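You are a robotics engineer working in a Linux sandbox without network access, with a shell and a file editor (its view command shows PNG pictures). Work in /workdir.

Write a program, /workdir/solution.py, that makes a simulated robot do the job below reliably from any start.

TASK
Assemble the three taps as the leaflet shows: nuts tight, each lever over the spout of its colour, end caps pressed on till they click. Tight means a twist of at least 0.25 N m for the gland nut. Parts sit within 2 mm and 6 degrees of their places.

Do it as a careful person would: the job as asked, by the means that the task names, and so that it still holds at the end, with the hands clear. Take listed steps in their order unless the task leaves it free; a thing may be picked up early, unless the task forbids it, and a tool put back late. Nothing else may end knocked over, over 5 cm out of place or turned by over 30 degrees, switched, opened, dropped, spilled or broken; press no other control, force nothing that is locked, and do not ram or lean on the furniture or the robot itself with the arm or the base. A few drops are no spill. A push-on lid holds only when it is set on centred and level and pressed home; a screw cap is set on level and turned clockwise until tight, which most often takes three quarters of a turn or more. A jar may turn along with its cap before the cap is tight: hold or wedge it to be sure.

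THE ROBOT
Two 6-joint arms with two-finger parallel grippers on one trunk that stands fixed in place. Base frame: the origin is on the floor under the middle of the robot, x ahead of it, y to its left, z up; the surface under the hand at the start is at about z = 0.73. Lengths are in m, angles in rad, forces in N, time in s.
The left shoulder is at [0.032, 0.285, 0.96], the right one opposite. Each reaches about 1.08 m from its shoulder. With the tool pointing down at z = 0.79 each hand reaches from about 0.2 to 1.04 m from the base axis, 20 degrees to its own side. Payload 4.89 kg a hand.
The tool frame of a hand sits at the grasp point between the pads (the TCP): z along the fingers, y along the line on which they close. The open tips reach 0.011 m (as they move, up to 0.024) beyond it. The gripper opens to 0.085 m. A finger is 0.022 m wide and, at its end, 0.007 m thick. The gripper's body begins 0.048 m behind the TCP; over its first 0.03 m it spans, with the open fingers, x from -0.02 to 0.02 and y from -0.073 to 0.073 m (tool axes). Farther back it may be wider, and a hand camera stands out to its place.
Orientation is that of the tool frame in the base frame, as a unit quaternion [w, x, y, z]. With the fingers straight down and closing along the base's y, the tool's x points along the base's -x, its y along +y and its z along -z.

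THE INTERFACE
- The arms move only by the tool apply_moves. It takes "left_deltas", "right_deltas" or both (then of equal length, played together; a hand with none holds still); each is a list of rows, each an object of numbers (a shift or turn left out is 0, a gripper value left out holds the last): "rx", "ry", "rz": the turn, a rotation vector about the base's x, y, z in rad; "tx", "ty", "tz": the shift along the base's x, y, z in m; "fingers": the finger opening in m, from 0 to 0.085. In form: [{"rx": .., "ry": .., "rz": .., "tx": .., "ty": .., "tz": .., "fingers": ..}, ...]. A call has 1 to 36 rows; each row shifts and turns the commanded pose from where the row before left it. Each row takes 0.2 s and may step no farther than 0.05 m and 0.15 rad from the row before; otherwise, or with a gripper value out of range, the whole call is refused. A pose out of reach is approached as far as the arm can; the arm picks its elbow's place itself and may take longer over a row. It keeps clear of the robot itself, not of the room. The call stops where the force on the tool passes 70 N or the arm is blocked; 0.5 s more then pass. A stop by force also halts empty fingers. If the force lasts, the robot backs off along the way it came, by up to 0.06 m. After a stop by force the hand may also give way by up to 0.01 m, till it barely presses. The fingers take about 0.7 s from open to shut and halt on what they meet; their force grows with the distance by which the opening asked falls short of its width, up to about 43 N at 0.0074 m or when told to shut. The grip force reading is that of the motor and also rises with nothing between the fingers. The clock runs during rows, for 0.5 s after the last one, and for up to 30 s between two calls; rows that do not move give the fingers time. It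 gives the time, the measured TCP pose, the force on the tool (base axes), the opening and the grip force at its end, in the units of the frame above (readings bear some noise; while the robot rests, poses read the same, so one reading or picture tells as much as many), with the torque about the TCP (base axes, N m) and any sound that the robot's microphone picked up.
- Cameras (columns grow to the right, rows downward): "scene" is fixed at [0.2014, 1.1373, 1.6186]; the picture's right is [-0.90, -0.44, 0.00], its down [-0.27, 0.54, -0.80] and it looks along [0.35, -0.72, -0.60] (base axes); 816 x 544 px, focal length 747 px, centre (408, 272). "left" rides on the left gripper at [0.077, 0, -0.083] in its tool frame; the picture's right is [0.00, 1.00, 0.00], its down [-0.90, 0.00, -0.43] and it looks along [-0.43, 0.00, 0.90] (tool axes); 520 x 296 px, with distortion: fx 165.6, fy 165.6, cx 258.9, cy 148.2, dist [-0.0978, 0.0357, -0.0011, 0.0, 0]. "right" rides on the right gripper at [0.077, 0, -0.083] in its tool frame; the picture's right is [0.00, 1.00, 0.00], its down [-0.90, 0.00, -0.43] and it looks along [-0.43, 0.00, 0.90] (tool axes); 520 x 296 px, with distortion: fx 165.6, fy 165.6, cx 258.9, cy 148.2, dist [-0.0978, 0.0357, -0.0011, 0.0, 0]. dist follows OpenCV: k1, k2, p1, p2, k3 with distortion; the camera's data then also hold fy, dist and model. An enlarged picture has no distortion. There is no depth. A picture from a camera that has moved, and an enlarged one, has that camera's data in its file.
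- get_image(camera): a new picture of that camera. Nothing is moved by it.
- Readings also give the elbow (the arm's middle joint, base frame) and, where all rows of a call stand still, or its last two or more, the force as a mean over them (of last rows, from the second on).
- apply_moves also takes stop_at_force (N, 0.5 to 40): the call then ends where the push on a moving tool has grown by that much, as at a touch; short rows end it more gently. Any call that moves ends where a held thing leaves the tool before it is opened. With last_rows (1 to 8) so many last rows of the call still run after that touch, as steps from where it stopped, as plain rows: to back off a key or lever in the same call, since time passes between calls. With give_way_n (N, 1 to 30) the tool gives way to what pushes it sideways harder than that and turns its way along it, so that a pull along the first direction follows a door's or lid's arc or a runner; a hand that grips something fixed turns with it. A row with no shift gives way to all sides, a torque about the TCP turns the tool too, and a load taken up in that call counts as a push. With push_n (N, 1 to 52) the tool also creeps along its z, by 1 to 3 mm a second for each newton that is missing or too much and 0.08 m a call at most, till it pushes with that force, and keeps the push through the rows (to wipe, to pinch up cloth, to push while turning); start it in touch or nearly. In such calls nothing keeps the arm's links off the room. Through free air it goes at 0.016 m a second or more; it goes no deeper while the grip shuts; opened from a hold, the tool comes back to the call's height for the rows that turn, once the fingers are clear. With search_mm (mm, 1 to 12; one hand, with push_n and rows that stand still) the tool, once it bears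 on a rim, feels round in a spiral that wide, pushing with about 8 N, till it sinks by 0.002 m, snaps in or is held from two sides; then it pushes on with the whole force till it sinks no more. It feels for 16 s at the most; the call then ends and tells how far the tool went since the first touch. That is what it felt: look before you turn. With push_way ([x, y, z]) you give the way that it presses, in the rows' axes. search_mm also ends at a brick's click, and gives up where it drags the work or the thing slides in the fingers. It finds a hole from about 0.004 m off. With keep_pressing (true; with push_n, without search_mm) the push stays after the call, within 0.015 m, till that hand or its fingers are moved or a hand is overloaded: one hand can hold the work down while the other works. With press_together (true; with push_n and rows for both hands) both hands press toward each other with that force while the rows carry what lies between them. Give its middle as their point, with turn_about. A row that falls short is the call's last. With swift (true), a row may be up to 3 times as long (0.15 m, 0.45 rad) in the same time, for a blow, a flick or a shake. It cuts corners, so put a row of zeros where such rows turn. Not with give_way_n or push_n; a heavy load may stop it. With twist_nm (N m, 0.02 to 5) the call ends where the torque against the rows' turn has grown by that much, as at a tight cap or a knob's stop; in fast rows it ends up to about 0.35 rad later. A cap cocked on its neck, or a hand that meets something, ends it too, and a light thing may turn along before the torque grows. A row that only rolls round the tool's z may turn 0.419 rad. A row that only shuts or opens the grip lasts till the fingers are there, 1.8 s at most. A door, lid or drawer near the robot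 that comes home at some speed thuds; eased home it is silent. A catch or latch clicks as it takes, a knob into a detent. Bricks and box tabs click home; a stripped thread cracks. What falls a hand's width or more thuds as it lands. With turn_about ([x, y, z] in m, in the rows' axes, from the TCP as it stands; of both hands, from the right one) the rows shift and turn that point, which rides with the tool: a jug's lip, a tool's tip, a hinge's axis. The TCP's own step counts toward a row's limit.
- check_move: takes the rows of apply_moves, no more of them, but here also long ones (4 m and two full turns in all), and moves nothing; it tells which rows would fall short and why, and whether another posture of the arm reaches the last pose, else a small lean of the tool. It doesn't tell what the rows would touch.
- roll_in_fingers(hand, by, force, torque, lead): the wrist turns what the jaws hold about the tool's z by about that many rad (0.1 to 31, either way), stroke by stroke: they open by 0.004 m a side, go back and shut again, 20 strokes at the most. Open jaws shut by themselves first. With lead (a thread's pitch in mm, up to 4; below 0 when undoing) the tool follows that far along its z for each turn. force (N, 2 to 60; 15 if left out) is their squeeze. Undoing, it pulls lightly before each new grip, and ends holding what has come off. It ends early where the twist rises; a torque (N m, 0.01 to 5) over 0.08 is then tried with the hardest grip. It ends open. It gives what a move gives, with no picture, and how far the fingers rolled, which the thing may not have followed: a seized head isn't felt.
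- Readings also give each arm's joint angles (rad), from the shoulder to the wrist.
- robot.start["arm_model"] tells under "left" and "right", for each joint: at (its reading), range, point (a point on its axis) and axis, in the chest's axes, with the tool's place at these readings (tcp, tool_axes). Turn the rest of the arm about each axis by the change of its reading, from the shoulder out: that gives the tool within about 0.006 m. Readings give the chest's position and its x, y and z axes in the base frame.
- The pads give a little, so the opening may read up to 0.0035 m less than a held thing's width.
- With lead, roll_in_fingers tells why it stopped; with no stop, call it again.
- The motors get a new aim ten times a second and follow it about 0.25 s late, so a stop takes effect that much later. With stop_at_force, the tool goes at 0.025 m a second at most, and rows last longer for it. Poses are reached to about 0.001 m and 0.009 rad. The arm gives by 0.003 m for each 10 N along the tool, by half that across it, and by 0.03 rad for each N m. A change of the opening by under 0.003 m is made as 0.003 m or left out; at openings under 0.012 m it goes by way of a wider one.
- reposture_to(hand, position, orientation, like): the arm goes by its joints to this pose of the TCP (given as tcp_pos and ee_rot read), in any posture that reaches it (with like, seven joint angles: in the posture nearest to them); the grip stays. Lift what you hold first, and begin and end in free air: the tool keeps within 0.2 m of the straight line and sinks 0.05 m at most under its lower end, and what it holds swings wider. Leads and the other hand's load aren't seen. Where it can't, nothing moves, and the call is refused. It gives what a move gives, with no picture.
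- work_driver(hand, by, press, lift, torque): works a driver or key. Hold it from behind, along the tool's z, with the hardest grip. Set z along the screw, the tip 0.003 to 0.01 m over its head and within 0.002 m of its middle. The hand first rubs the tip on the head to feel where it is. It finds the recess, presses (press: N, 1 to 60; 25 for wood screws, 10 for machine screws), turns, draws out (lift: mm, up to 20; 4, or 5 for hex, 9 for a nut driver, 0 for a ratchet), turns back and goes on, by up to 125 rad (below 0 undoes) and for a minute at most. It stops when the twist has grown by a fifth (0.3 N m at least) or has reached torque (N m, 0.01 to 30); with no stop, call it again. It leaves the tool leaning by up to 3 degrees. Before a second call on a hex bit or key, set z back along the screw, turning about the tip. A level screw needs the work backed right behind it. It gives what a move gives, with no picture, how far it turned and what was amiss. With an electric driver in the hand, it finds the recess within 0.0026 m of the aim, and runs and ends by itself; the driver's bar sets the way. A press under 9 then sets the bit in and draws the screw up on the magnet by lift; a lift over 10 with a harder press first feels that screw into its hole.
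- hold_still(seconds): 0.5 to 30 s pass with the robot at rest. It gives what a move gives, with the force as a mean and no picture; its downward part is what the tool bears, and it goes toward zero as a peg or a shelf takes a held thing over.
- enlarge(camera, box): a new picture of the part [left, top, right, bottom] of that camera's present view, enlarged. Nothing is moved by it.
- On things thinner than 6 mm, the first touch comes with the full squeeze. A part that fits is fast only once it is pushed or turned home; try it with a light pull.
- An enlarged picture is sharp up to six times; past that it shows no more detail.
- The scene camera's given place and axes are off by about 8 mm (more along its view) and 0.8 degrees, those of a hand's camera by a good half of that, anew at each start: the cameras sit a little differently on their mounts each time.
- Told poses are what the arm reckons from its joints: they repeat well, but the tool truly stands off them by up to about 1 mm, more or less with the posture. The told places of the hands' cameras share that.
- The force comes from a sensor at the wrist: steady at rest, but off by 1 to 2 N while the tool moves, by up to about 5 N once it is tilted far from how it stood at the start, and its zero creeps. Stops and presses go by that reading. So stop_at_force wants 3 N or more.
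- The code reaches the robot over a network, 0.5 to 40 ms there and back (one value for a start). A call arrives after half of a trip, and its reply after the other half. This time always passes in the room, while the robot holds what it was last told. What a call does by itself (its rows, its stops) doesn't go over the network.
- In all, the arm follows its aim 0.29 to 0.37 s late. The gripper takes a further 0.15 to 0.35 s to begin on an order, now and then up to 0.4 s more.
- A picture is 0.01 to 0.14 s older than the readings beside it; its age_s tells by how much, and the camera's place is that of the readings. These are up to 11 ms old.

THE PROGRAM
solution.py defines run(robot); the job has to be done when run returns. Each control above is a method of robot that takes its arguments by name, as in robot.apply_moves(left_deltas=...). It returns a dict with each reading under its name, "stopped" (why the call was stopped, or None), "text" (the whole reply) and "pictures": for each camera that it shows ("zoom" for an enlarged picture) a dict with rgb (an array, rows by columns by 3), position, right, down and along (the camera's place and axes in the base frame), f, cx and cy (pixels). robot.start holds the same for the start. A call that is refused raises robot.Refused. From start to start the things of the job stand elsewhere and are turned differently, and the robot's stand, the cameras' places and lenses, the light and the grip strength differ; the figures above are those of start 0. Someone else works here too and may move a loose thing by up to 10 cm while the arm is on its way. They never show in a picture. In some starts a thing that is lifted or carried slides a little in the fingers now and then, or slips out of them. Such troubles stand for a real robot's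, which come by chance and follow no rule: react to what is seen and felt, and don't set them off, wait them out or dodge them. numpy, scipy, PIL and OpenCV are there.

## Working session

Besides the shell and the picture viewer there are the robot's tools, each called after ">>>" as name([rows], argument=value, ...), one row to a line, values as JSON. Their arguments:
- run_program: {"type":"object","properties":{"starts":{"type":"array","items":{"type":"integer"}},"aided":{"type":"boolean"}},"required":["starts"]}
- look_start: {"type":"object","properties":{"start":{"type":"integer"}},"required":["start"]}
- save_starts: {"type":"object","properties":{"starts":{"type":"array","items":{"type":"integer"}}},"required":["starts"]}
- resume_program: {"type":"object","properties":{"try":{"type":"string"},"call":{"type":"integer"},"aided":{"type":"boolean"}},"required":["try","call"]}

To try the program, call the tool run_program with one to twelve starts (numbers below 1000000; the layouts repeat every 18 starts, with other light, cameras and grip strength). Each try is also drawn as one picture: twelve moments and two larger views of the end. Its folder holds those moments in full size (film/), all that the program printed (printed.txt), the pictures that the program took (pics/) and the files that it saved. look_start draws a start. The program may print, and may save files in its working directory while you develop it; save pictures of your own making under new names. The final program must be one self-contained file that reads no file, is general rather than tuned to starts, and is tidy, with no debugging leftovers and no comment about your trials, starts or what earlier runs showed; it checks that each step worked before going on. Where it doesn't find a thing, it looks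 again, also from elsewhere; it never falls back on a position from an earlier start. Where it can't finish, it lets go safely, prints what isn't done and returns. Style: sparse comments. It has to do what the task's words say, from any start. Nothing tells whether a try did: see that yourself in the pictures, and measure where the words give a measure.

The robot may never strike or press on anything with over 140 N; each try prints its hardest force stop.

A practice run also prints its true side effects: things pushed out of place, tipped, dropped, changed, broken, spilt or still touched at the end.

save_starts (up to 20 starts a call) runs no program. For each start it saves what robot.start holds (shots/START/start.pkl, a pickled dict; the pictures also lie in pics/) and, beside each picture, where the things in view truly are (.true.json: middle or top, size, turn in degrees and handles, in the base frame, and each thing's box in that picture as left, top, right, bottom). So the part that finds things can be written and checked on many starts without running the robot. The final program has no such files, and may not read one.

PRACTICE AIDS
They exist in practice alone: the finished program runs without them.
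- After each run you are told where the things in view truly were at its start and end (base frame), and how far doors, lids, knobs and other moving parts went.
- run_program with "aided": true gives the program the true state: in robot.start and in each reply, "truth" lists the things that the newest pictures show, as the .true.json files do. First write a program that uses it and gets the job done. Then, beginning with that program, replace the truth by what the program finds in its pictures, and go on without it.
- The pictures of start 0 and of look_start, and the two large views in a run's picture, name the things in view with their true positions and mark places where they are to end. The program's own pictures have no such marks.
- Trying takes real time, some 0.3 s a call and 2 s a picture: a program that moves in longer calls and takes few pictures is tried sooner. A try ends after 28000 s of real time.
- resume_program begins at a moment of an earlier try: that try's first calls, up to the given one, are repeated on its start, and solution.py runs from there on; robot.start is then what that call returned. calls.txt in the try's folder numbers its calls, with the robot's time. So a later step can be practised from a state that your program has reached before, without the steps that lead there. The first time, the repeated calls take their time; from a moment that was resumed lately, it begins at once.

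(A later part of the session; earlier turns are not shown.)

View /workdir/runs/022_start155/film.png

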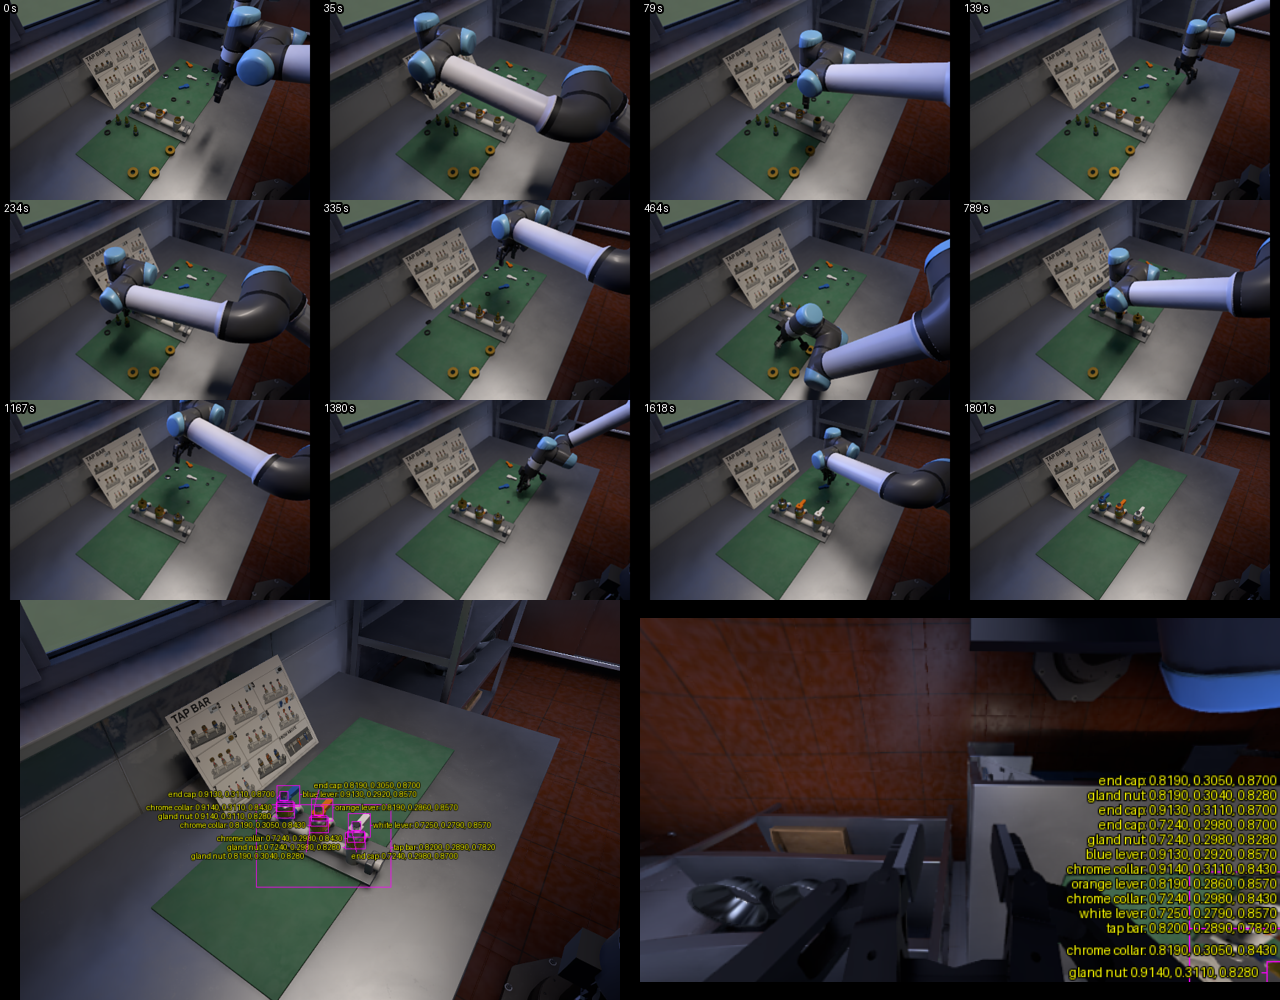

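```bash
cd /workdir; wc -l src/*.py solution.py; ls dev; ls runs | tail -20; cat dev/build.sh
```

```text
   105 src/10_geometry.py
   225 src/20_vision.py
   125 src/30_shapes.py
   363 src/35_parts.py
   229 src/40_arm.py
   287 src/50_bench.py
   590 src/60_job.py
  2000 solution.py
  3924 total
base.py
brief.py
build.sh
exp_twist.py
fake.py
fits.py
lib.py
meas.py
mkresume.py
mont.py
old_calibrate.py
show.py
sum.py
surv.py
trace.py
util.py
012_start119
012_start120
013_start114
014_start126
015_start126
016_start126
017_start126
018_start127
018_start128
018_start129
018_start130
018_start131
018_start133
018_start134
018_start137
019_start134
020_start134
021_start134
022_start146
022_start155
#!/bin/bash
# build.sh [extra dev files...] : concatenates src (+ extras) into solution.py
cd /workdir; cat src/*.py > dev/lib.py; cat dev/lib.py "$@" > solution.py; python3 -m py_compile solution.py
```

```bash
cd /workdir; cat src/60_job.py
```

```text
# ---------------------------------------------------------------- the job

TWISTS = (0.4, 0.4, 0.4, 0.4, 0.34, 0.34, 0.3, 0.3)  # the later ones are for pads that slip on the nut
RING_SQUEEZE = 0.025
ATTEMPTS = 10
CALIBRATION_POSES = (  # facing, lean, ahead, aside, height
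    (0, 0, 0.05, 0, 0.10), (0, -0.4, 0, 0, 0.12), (0, 0.5, -0.04, 0, 0.12), (1.3, 0, 0.02, 0, 0.09),
    (2.6, 0, 0.04, 0, 0.09), (0.6, 0, 0, 0.09, 0.12), (0, 0, 0.03, 0, 0.22), (-0.6, 0, 0, -0.09, 0.12),
    (-1.3, 0, 0.02, 0, 0.09), (-2.6, 0, 0.04, 0, 0.09))
Errand = namedtuple("Errand", "arm grasp release upright")


class Job:
    """The worker is the arm nearer to the bar; the helper passes it what lies beyond its reach."""

    def __init__(self, robot):
        readings = dict(robot.start)
        self.troubles = (Trouble, robot.Refused, ValueError)
        self.bench = Bench(rough_mat(robot.start["pictures"]["scene"]))
        self.arms = [Arm(robot, readings, side, self.bench.mat) for side in ("left", "right")]
        self.worker, self.helper = self.arms

    # ------------------------------------------------------------ getting about

    def park(self, arm):
        """Draws the hand back along its lane, and then aside, close to the robot."""
        if not arm.parked:
            self.travel(arm, arm.gate, alone=False)
            arm.go(arm.rest)
            arm.parked = True

    def travel(self, arm, goal, opening=None, alone=True):
        """Takes the hand to the goal, over whatever stands between."""
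        if alone:
            self.park(self.arms[arm is self.arms[0]])
        if arm.parked:
            arm.go(arm.gate)
            arm.parked = False
        room, start = Room(self.bench), arm.tool
        boxes = arm.bulk(max(arm.opening, opening or 0))
        best = None
        for rise in (None, 0, 0.02, 0.04, 0.07, 0.1, 0.14, 0.18):
            route = [goal]
            if rise is not None:
                level = max(start[2, 3], goal[2, 3]) + rise
                route = [arm.within_reach(shifted(T, (level - T[2, 3]) * UP)) for T in (start, goal)] + route
            elif apart(start[:3, 3], goal[:3, 3]) > 0.12 and min(start[2, 3], goal[2, 3]) < RIM_TOP + 0.06:
                continue
            margin = min(room.clearance(T, boxes) for T in arm.course(route, 0.015)[len(route) // 2])
            if best is None or margin > best[0] + MM:
                best = margin, route
            if margin > 0.018:
                break
        stride = 0.025 if arm.load else 0.04
        stopped = arm.go(*best[1], stride=stride, fingers=opening)
        if not stopped and np.linalg.norm(arm.tool[:3, 3] - goal[:3, 3]) > 0.003:
            stopped = arm.go(goal, stride=stride)
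        if stopped:
            raise Trouble(f"the {arm.side} arm was stopped: {stopped}")

    def free(self, arm, tool, gap=0.012):
        return Room(self.bench).clearance(tool, arm.bulk(arm.opening)) > gap and arm.reaches(tool)

    def look(self, arm, point, radius):
        view = arm.look(point, radius)
        if self.bench.taps:
            view.hiders.append((BAR, self.bench.bar))
        return view

    # ------------------------------------------------------------ looking round

    def overlook(self, points, arms, twist=0.0):
        """Pictures from well above these points, each by the nearest of the arms."""
        views = []
        for arm in arms[::-1]:
            for point in points:
                if arm is not min(arms, key=lambda other: apart(other.base, point)):
                    continue
                facing = 0.4 * arm.outward(point) + twist
                ideal = pose([*point[:2] + 0.04 * along(facing)[:2], TABLE + 0.25], downward(facing))
                shifts = [[0, aside, 0] - back * along(arm.outward(point))
                          for back in np.arange(0, 0.3, 0.02) for aside in (0, 0.05, -0.05, 0.1, -0.1)]
                nearby = (shifted(ideal, shift) for shift in sorted(shifts, key=np.linalg.norm))
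                tool = next((T for T in nearby if self.free(arm, T, 0.05)), None)
                if tool is not None:
                    self.travel(arm, tool, None if arm.load else 0.085)
                    views.append(self.look(arm, point, 0.125))
        return views

    def tiles(self, margin):
        mat = self.bench.mat
        across, lengthwise = mat.half + [-0.02, 0.02] + margin
        columns = np.linspace(-lengthwise, lengthwise, 2 + int(2 * lengthwise / 0.25))
        rows = np.linspace(-across, across + 0.02, 2 + int(2 * across / 0.2))
        return carry(mat.T, [(x, y, 0) for k, y in enumerate(columns) for x in rows[::(-1) ** k]])

    def calibrate(self, arm, marks):
        """Looks at the marks, (shape, pose) each, from all round; gives their places and corrects the camera's mount."""
        fit = MountFit(marks, arm.mount)
        middle = fit.places.mean(0)
        for facing, lean, ahead, aside, height in CALIBRATION_POSES:
            facing += arm.outward(middle)
            place = middle + spin(facing) @ [ahead, aside, height]
            place[2] = max(place[2], TABLE + 0.13)
            tool = arm.within_reach(pose(place, downward(facing, lean)))
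            if self.free(arm, tool, 0.025):
                self.travel(arm, tool)
                fit.add([(index, arm.look(place, 0.04)) for index, place in enumerate(fit.places)
                            if arm.sees(arm.tool, place, 0.02)])
        if not fit.holds():
            raise Missing(f"the {arm.side} camera could not be checked")
        arm.mount[:], arm.calibrated = fit.mount, True
        return fit.places

    def survey(self, attempt):
        """Finds the bar, the mat, the leaflet and the parts; later attempts look wider and from other sides."""
        bench = self.bench
        views = self.overlook(self.tiles(min(0.02 * attempt, 0.12)), self.arms, (0, 0.7, -0.7)[attempt % 3])
        if not self.worker.calibrated:
            if not bench.find_bar(views):
                raise Missing("the bar is not to be seen")
            self.worker, self.helper = sorted(self.arms, key=lambda arm: max(apart(arm.base, T[:3, 3]) for T in bench.taps))
            bench.set_taps(self.calibrate(self.worker, [(HOUSING, tap) for tap in bench.taps]))
        if not self.helper.calibrated:
            bench.survey_floor(views)
            bench.note_parts([view for view in views if view.mount is self.helper.mount])
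            marks = [part for part in bench.parts if not part.kind.keyed and part.score > 0.8 and part.tilt < 3 * DEG]
            for part in sorted(marks, key=lambda part: abs(apart(self.helper.base, part.middle) - 0.6))[:3]:
                with contextlib.suppress(Missing):
                    self.calibrate(self.helper, [(part.kind.shape, part.T)])
                    break
        for view in views:
            view.remount(view.mount)
        bench.survey_floor(views)
        bench.note_parts(views)

    def search(self, point, attempt):
        """Looks again for parts round this point."""
        arms = [self.worker] if apart(self.worker.base, point) < 0.9 else self.arms
        spots = [np.r_[point[:2] + [x, y], MAT_TOP] for x, y in ((-0.07, -0.05), (0.07, -0.05), (0.07, 0.05), (-0.07, 0.05))]
        self.bench.note_parts(self.overlook(spots, arms, (0, 0.7, -0.7)[attempt % 3]))

    def two_views(self, arm, point, radius, last, opening=None):
        """Close pictures of the point from one side, and then from the pose `last`."""
        asides = (shifted(last, spin(facing_of(last)) @ [ahead, aside, up]) for up in (0.01, 0.04, 0.08)
                  for ahead, aside in ((0.06, 0), (0.03, 0.06), (0.03, -0.06), (0, 0.07), (0, -0.07)))
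        asides = (T for T in asides if arm.sees(T, point, 0.01) and not self.bench.hides(point, arm.eye(T)))
        views = []
        for tool in [*itertools.islice((T for T in asides if self.free(arm, T, 0.02)), 1), last]:
            self.travel(arm, tool, opening)
            views.append(self.look(arm, point, radius))
        return views

    def inspect(self, arm, part, grasp):
        """Measures the part, ending over it."""
        views = self.two_views(arm, part.middle, part.kind.size + 0.018, above(grasp, part), grasp.opening)
        seen = measure(part, views, self.bench)
        self.bench.parts.remove(part)
        if seen is None:
            self.bench.doubted.append(part)
            raise Missing(f"the {part.kind.name} is not where it was", part.middle)
        self.bench.parts.append(seen)
        return seen

    def sight_tap(self, index, tool):
        """Measures the tap's place from near this pose of the tool, past what the hand holds."""
        arm, bench = self.worker, self.bench
        stack, tap = STACKS[bench.stages[index]], bench.taps[index]
        top = tap[:3, 3] + 0.015 * UP * (bench.stages[index] > 0)

        def in_sight(T):
            points, _ = stack.edges(tap, arm.eye(T))
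            return arm.sees(T, top, 0.015) * np.mean(unhidden(points, arm.eye(T), arm.hiders(T)))

        poses = [arm.within_reach(shifted(tool, spin(facing_of(tool)) @ [ahead, aside, up])) for up in (0.04, 0.07)
                 for ahead, aside in ((0, 0), (0.035, 0), (0.065, 0), (0.02, 0.05), (0.02, -0.05))]
        self.travel(arm, max((T for T in poses if self.free(arm, T)), key=lambda T: min(in_sight(T), 0.85), default=poses[0]))
        T, score = locate(stack, [tap], [self.look(arm, top, 0.04)], 0.012, [0.02, 0.02, 0.0003, 0.001, 0.001, 0.03])
        if score < 0.33:
            return False
        moved = (T - tap)[:3, 3] * [1, 1, 0]
        bench.taps[index] = shifted(tap, moved)
        return np.linalg.norm(moved) < 0.004

    def find_bar_again(self):
        bench = self.bench
        for spread in (0.08, 0.15):
            near = carry(bench.bar, [(x * spread, y * spread, 0) for x, y in ((-1, -1), (1, -1), (1, 1), (-1, 1))])
            if bench.find_bar(self.overlook(near * [1, 1, 0] + MAT_TOP * UP, [self.worker])):
                return
        raise Trouble("the bar is not where it was")

    def on_tap(self, index, views):
        """The tap's next part, if the views show it there and no longer show what it covers."""
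        tap, stage = self.bench.taps[index], self.bench.stages[index]
        kind, stack = KINDS[stage], STACKS[stage]
        below, _ = locate(stack, [tap], views, 0.003, [0.002, 0.002, 0.001, 0.001, 0.001, 0.05])
        for view in views:
            view.hiders.append((stack, tap))
        play = [0.001, 0.001, 0.004, 0.03, 0.03, 0.1]
        guesses = [tap @ pose(height * UP) for height in np.arange(kind.seat, entry(kind), 0.004)]
        low, high = (Part(kind, locate(kind.shape, some, views, 0.005, play)[0], views) for some in (guesses[:1], guesses[1:]))
        part = high if high.score > low.score + 0.05 else low
        for view in views:
            view.hiders.pop()
        there = part.score > 0.6 and apart(part.T[:3, 3], tap[:3, 3]) < 0.005
        return part if there and showing_through(stack, below, views, (kind.shape, part.T)) < 0.38 else None

    def examine_tap(self, index):
        arm, tap = self.worker, self.bench.taps[index]
        kind = KINDS[self.bench.stages[index]]
        top = carry(tap, (kind.seat + kind.height) * UP)
        tool = arm.within_reach(pose(tap[:3, 3] + 0.105 * UP, downward(arm.outward(top))))
        return self.on_tap(index, self.two_views(arm, top, kind.size + 0.025, tool, 0.07))

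    # ------------------------------------------------------------ taking and setting down

    def pick(self, arm, part, grasp, rise=0.012):
        kind, hover = part.kind, above(grasp, part)
        self.travel(arm, hover, grasp.opening)
        if abs(arm.opening - grasp.opening) > 0.003:
            arm.grip(grasp.opening)
        if arm.go(grasp.tool, stride=0.004, stop_at_force=5):
            arm.go(arm.tool @ pose(-MM * UP))
        if pad_cover(kind, part.T, arm.tool) > 2 * MM:
            arm.grip(RING_SQUEEZE if kind is RINGS else 0)
            arm.load = Load(kind, centred(kind, inverse(arm.tool) @ part.T))
        self.bench.parts = [other for other in self.bench.parts if other is not part]
        if not arm.holds():
            self.let_go(arm, grasp.opening, hover)
            raise Missing(f"the {kind.name} was missed", part.middle)
        if arm.go(shifted(arm.tool, rise * UP), stride=0.005, stop_at_force=12) and arm.holds():
            self.let_go(arm, grasp.opening, hover)
            raise Missing(f"the {kind.name} is caught", part.middle)
        if arm.holds() and hover[2, 3] > arm.tool[2, 3]:
            arm.go(arm.within_reach(shifted(hover, 0.005 * UP)), stride=0.015)
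        self.check_load(arm)

    def let_go(self, arm, opening, then):
        arm.grip(opening)
        arm.load = None
        arm.go(arm.within_reach(then), stride=0.02)

    def check_load(self, arm):
        """Measures how the part sits between the fingers."""
        kind, held = arm.load
        if arm.holds():
            view = arm.look(carry(arm.tool @ held, kind.middle), kind.size + 0.014)
            view.hiders = view.hiders[:1]
            T, score = measure_held(kind, held, arm.opening, view)
            if score > 0.45 * kind.usual:
                arm.load = Load(kind, T)
                return
        raise Trouble(f"the {kind.name} is not in the hand as it was")

    def placing(self, arm, load, spots, upright):
        """Where the arm can set the part down so that the worker can go on with it."""
        spots = [spot for spot in spots if apart(arm.base, spot) < 0.9][:24:2]
        return next((tool for spot in spots for tool in placings(arm, load, spot, self.bench, self.worker, upright)), None)

    def set_down(self, arm, tool):
        kind, before = arm.load
        self.travel(arm, shifted(tool, 0.03 * UP))
        self.check_load(arm)
        arm.go(shifted(tool @ before @ inverse(arm.load.T), 0.008 * UP), stride=0.01)
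        arm.touch(-0.016 * UP, 4)
        T = arm.tool @ arm.load.T
        self.let_go(arm, arm.load.width + 0.013, arm.tool @ pose(-(0.03 + 0.5 * kind.height) * UP))
        part = Part(kind, self.bench.mat.rests(kind, T)[0], [arm.look(carry(T, kind.middle), kind.size + 0.02)])
        part.score = max(part.score, 1.0)
        self.bench.parts.append(part)
        if part.tilt > 45 * DEG:
            self.bench.fallen.add(kind)
        return part

    def unload(self, arm):
        """Sets down by feel whatever the fingers still hold; tells where to look for it."""
        kind, held = arm.load
        self.bench.fallen.add(kind)
        arm.call("hold_still", seconds=1)
        if arm.grips():
            arm.go(arm.within_reach(shifted(arm.tool, max(0, RIM_TOP + 0.14 - arm.tool[2, 3]) * UP)), stride=0.01)
            spots = free_spots(self.bench, self.worker, kind, arm.tool[:3, 3])
            tool = self.placing(arm, arm.load, spots, True)
            if tool is None:
                spot = min(spots[:100], key=lambda spot: max(apart(arm.base, spot), 0.8))
                tool = pose(spot + 0.03 * UP, downward(arm.outward(spot)))
                tool = shifted(tool, np.linalg.norm(held[:3, 3]) * UP)
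            with contextlib.suppress(Trouble):
                self.travel(arm, arm.within_reach(shifted(tool, 0.045 * UP)))
                arm.touch(-0.1 * UP, 4)
        place = arm.tool[:3, 3]
        self.let_go(arm, max(arm.opening, arm.load.width) + 0.013, arm.tool @ pose(-0.06 * UP))
        return place

    def plan(self, part, index):
        """How to take the part; one that cannot go straight to the tap is first set down nearer, or righted."""
        def load(grasp):
            return Load(part.kind, inverse(grasp.tool) @ part.T)

        if part.tilt < 45 * DEG:
            tap = self.bench.taps[index]
            direct = [(grasp.cost + 0.2 * self.worker.askew(tool), grasp)
                      for grasp in itertools.islice(grasps(self.worker, part, self.bench, square=True), 6)
                      for tool in itertools.islice(fittings(self.worker, load(grasp), tap), 1)]
            if direct:
                return Errand(self.worker, min(direct, key=lambda option: option[0])[1], None, True)
        choices = [(arm, grasp) for arm in (self.worker, self.helper) if apart(arm.base, part.middle) < 1.12
                   for grasp in itertools.islice(grasps(arm, part, self.bench), 30)]
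        choices.sort(key=lambda choice: choice[1].cost)
        spots = free_spots(self.bench, self.worker, part.kind, part.middle, part)
        for upright in (True, False)[:1 + (part.tilt > 45 * DEG)]:
            for arm, grasp in choices:
                lean = abs(grasp.pitch) if upright else abs(math.pi / 2 - abs(grasp.pitch))
                tool = self.placing(arm, load(grasp), spots, upright) if lean < 56 * DEG else None
                if tool is not None:
                    return Errand(arm, grasp, tool, upright)
        return None

    def fetch(self, index):
        """Gets the tap's next part into the worker's hand."""
        bench = self.bench
        kind = KINDS[bench.stages[index]]
        colour = bench.colours[index] if kind is LEVERS else None
        parts = bench.loose(kind, colour)
        if not parts:
            raise Missing(f"no {colour or 'further'} {kind.name} is to be seen")
        parts.sort(key=lambda part: part.tilt + apart(self.worker.base, part.middle) + 5 * max(0, 0.8 - part.score))
        part, errand = next(((part, errand) for part in parts if (errand := self.plan(part, index))), (parts[0], None))
        for _ in range(10):
            if errand is None:
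                break
            foreseen = errand
            part = self.inspect(errand.arm, part, errand.grasp)
            if colour not in (None, part.colour):
                raise Trouble("that lever has another colour")
            errand = self.plan(part, index)
            if errand is None or errand.arm is not foreseen.arm:
                continue
            self.pick(errand.arm, part, errand.grasp)
            if errand.release is None:
                return
            spots = free_spots(bench, self.worker, kind, part.middle)
            release = self.placing(errand.arm, errand.arm.load, spots, errand.upright)
            part = self.set_down(errand.arm, errand.release if release is None else release)
            errand = self.plan(part, index)
        bench.doubted.append(part)
        raise Missing(f"the {kind.name} cannot be taken where it lies", part.middle)

    def take_off(self, index, part):
        """Lifts a part that has stuck on its way down off the tap."""
        arm, kind, axes = self.worker, part.kind, part.T[:3, :3]
        closings = [side * axes[:, 0] for side in SIGNS] + [along(arm.outward(part.middle) + math.pi / 2)] * (not kind.keyed)
        tools = [grasp_pose(part, frame(closing, -axes[:, 2]), 0, 0, self.bench.mat) for closing in closings]
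        tool = min(tools, key=arm.askew)
        rise = self.bench.taps[index][2, 3] + entry(kind) + 0.01 - part.T[2, 3]
        self.pick(arm, part, Grasp(tool, kind.width + 0.013, 0, 0), rise)

    # ------------------------------------------------------------ moving the bar

    def slide_bar(self, shift):
        """Slides the bar over the mat by one of its empty housings."""
        arm, bench = self.worker, self.bench
        tools = [bench.taps[index] @ pose((tip_reach(0.038) - 0.032) * UP, downward(side * math.pi / 2))
                 for index in (1, 0, 2) for side in SIGNS if bench.stages[index] == 0]
        tool = next((T for T in tools if arm.reaches(T, shifted(T, shift), shifted(T, 0.06 * UP))), None)
        if tool is None:
            raise Trouble("the bar cannot be taken hold of")
        self.travel(arm, shifted(tool, 0.06 * UP), 0.058)
        if not arm.go(tool, stride=0.004, stop_at_force=6) and abs(arm.grip(0) - 0.038) < 0.005:
            start = arm.tool[:3, 3]
            arm.go(shifted(arm.tool, shift), stride=0.003, stop_at_force=40)
            bench.set_taps([tap[:3, 3] + (arm.tool[:3, 3] - start) * [1, 1, 0] for tap in bench.taps])
        self.let_go(arm, 0.058, shifted(arm.tool, 0.07 * UP))

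    def draw_bar_near(self):
        """Makes sure that the worker can get straight over each tap."""
        arm, bench = self.worker, self.bench

        def served(shift):
            places = [tap[:3, 3] + shift + 0.078 * UP for tap in bench.taps]
            return arm.reaches(*(pose(place, downward(arm.outward(place))) for place in places))

        def clear(shift):
            points = np.vstack([carry(part.T, kind.shape.points) for kind in KINDS for part in bench.loose(kind)])
            points = carry(inverse(shifted(bench.bar, shift)), points)[:, :2]
            return not ((points > PLATE[:2, 0] - 0.006) & (points < PLATE[:2, 1] + 0.006)).all(1).any()

        if served(np.zeros(3)):
            return
        far = max((tap[:3, 3] for tap in bench.taps), key=lambda place: apart(arm.base, place))
        shifts = (-length * along(arm.outward(far) + angle) for length in np.arange(0.01, 0.16, 0.005)
                  for angle in (0, 0.3, -0.3, 0.6, -0.6))
        shift = next((shift for shift in shifts if served(shift * 0.9) and clear(shift)), None)
        if shift is None:
            raise Trouble("there is no room to draw the bar near")
        self.slide_bar(shift)
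        bench.set_taps(self.calibrate(arm, [(STACKS[stage], tap) for stage, tap in zip(bench.stages, bench.taps)]))
        if not served(np.zeros(3)):
            raise Trouble("the bar is still too far off")

    # ------------------------------------------------------------ fitting

    def foot(self, index):
        """The height of the held part's foot over the tap's rim."""
        return (self.worker.tool @ self.worker.load.T)[2, 3] - self.bench.taps[index][2, 3]

    def fitting(self, index):
        tool = next(fittings(self.worker, self.worker.load, self.bench.taps[index]), None)
        if tool is None:
            raise Trouble("the tap is out of reach")
        return tool

    def sink(self, index):
        """Presses the held part down lightly, feeling round if it sticks; tells whether it has arrived."""
        arm, kind = self.worker, self.worker.load.kind
        arm.touch((kind.seat - entry(kind) - 0.008) * UP)
        for options in ({}, {"search_mm": 3}):
            for _ in range(5):
                if not arm.holds():
                    return False
                before = self.foot(index)
                arm.push(8, **options)
                options = {}
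                if self.foot(index) > before - 0.0015:
                    break
            if self.foot(index) < home(kind):
                return arm.holds()
        return False

    def lower(self, index):
        """Lowers the held part onto the tap until it is home."""
        arm = self.worker
        kind = arm.load.kind
        for _ in range(4):
            if not self.sight_tap(index, self.fitting(index)):
                self.find_bar_again()
                if not (self.sight_tap(index, self.fitting(index)) or self.sight_tap(index, self.fitting(index))):
                    raise Trouble("the tap is not to be seen")
            self.check_load(arm)
            if between(arm.load.T[:3, 2], -UP) > 12 * DEG or pad_cover(kind, arm.load.T, np.eye(4)) < 2 * MM:
                raise Trouble(f"the {kind.name} has slid in the fingers")
            tool = self.fitting(index)
            self.travel(arm, arm.within_reach(shifted(tool, 0.02 * UP)))
            arm.settle(tool, arm.load.T[:3, 3])
            if self.sink(index):
                return
            if arm.holds():
                arm.go(shifted(arm.tool, (entry(kind) + 0.01 - self.foot(index)) * UP), stride=0.005, stop_at_force=15)
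            self.check_load(arm)
        raise Trouble(f"the {kind.name} does not go home")

    def tighten(self, index, nut):
        arm = self.worker
        tool = pose([*self.bench.taps[index][:2, 3], nut[2, 3] + 0.0245], downward(facing_of(arm.tool)))
        if not arm.load:
            self.travel(arm, arm.within_reach(shifted(tool, 0.07 * UP)), NUTS.width + 0.016)
            arm.go(shifted(tool, 0.04 * UP))
            if arm.go(tool, stride=0.004, stop_at_force=5):
                raise Trouble("the fingers do not get round the gland nut")
        elif np.hypot(*arm.load.T[:2, 3]) > 0.0025 or between(arm.tool[:3, 2], -UP) > 2 * DEG:
            arm.grip(NUTS.width + 0.016)
            arm.settle(tool, [0, 0, 0.02])
        arm.load = None
        stops = 0
        for twist in TWISTS:
            reply = arm.call("roll_in_fingers", hand=arm.side, by=25, force=25, torque=twist, lead=2)
            stops += "twist" in (reply["stopped"] or "")
            if stops == 2:
                break
        return stops > 0

    def press_cap(self, index):
        """Presses till the cap clicks, first as it is held and then with the fingertips."""
        def clicked():
            return any("snap" in sound or "click" in sound for sound in arm.sounds)

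        arm = self.worker
        top = self.bench.taps[index][:3, 3] + (CAPS.seat + CAPS.height) * UP
        if arm.load:
            arm.push(26)
            self.let_go(arm, CAPS.width + 0.013, shifted(arm.tool, 0.03 * UP))
        for force in (26, 36):
            if not clicked():
                tool = pose(top + (tip_reach(0) + 0.012) * UP, downward(facing_of(arm.tool)))
                self.travel(arm, arm.within_reach(shifted(tool, 0.02 * UP)))
                arm.grip(0)
                arm.settle(tool, tip_reach(0) * UP)
                arm.touch(-0.018 * UP)
                arm.push(force)
                arm.go(arm.within_reach(shifted(arm.tool, 0.03 * UP)))
        return clicked()

    def mount(self, index, part):
        """Puts the next part on the tap; `part` is given where that already sits there."""
        arm, bench = self.worker, self.bench
        tap, kind = bench.taps[index], KINDS[bench.stages[index]]
        if part is None or part.T[2, 3] - tap[2, 3] > home(kind):
            if part is None:
                self.draw_bar_near()
                self.fetch(index)
            else:
                self.take_off(index, part)
            arm.sounds.clear()
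            self.lower(index)
        tap, T = bench.taps[index], arm.tool @ arm.load.T if arm.load else part.T
        fast = self.tighten(index, T) if kind is NUTS else self.press_cap(index) if kind is CAPS else True
        clear = shifted(arm.tool, (tap[2, 3] + 0.095 - arm.tool[2, 3]) * UP)
        self.let_go(arm, max(arm.opening, kind.width + 0.013), clear)

        def seated(part):
            return part is not None and abs(part.T[2, 3] - tap[2, 3] - kind.seat) < 0.003

        view = self.look(arm, carry(tap, (kind.seat + 0.7 * kind.height) * UP), kind.size + 0.015)
        if not (fast and (seated(self.on_tap(index, [view])) or seated(self.examine_tap(index)))):
            raise Trouble(f"the {kind.name} is not seated")
        bench.stages[index] += 1

    # ------------------------------------------------------------ the whole job

    def recover(self, trouble, index, attempt):
        """Empties the hands and looks again for what went astray; gives the part if it is on the tap."""
        bench, missing = self.bench, isinstance(trouble, Missing)
        tap, places = bench.taps[index][:3, 3], list(trouble.args[1:]) if missing else []
        if missing:
            at_tap = any(apart(place, tap) < 0.02 for place in places)
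        else:
            at_tap = apart(self.worker.tool[:3, 3], tap) < 0.1
        places += [self.unload(arm) for arm in self.arms if arm.load]
        thorough = attempt % 4 == 3 or missing and not places
        part = self.examine_tap(index) if at_tap or thorough else None
        if part is None:
            if at_tap or thorough:
                bench.fallen.add(KINDS[bench.stages[index]])
            if thorough:
                del bench.doubted[:-1]
                self.survey(attempt)
            elif places or at_tap:
                self.search((places or [tap])[-1], attempt)
        return part

    def step(self, index):
        """Fits the tap's next part, in several attempts if need be."""
        trouble = None
        for attempt in range(ATTEMPTS):
            try:
                return self.mount(index, self.recover(trouble, index, attempt - 1) if trouble else None)
            except self.troubles as error:
                trouble = error
        print(f"Tap {index + 1}: {trouble.args[0]}.")
        self.empty_hands()

    def empty_hands(self):
        for arm in self.arms:
            if arm.load:
                with contextlib.suppress(*self.troubles):
                    self.unload(arm)

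    def assemble(self):
        bench = self.bench
        for attempt in range(4):
            with contextlib.suppress(*self.troubles):
                self.survey(attempt)
                break
        if not self.worker.calibrated:
            print("The bar with the taps was not found.")
            return
        for stage, index in itertools.product(range(len(KINDS)), range(3)):
            if bench.stages[index] == stage:
                self.step(index)

    def finish(self):
        """Leaves the hands empty and clear, and tells what is not done."""
        self.empty_hands()
        for arm in self.arms:
            with contextlib.suppress(*self.troubles):
                self.park(arm)
        for index, stage in enumerate(self.bench.stages):
            if stage < len(KINDS):
                print(f"Not done on tap {index + 1}: {', '.join(kind.name for kind in KINDS[stage:])}.")


def run(robot):
    job = Job(robot)
    try:
        job.assemble()
    finally:
        job.finish()
```

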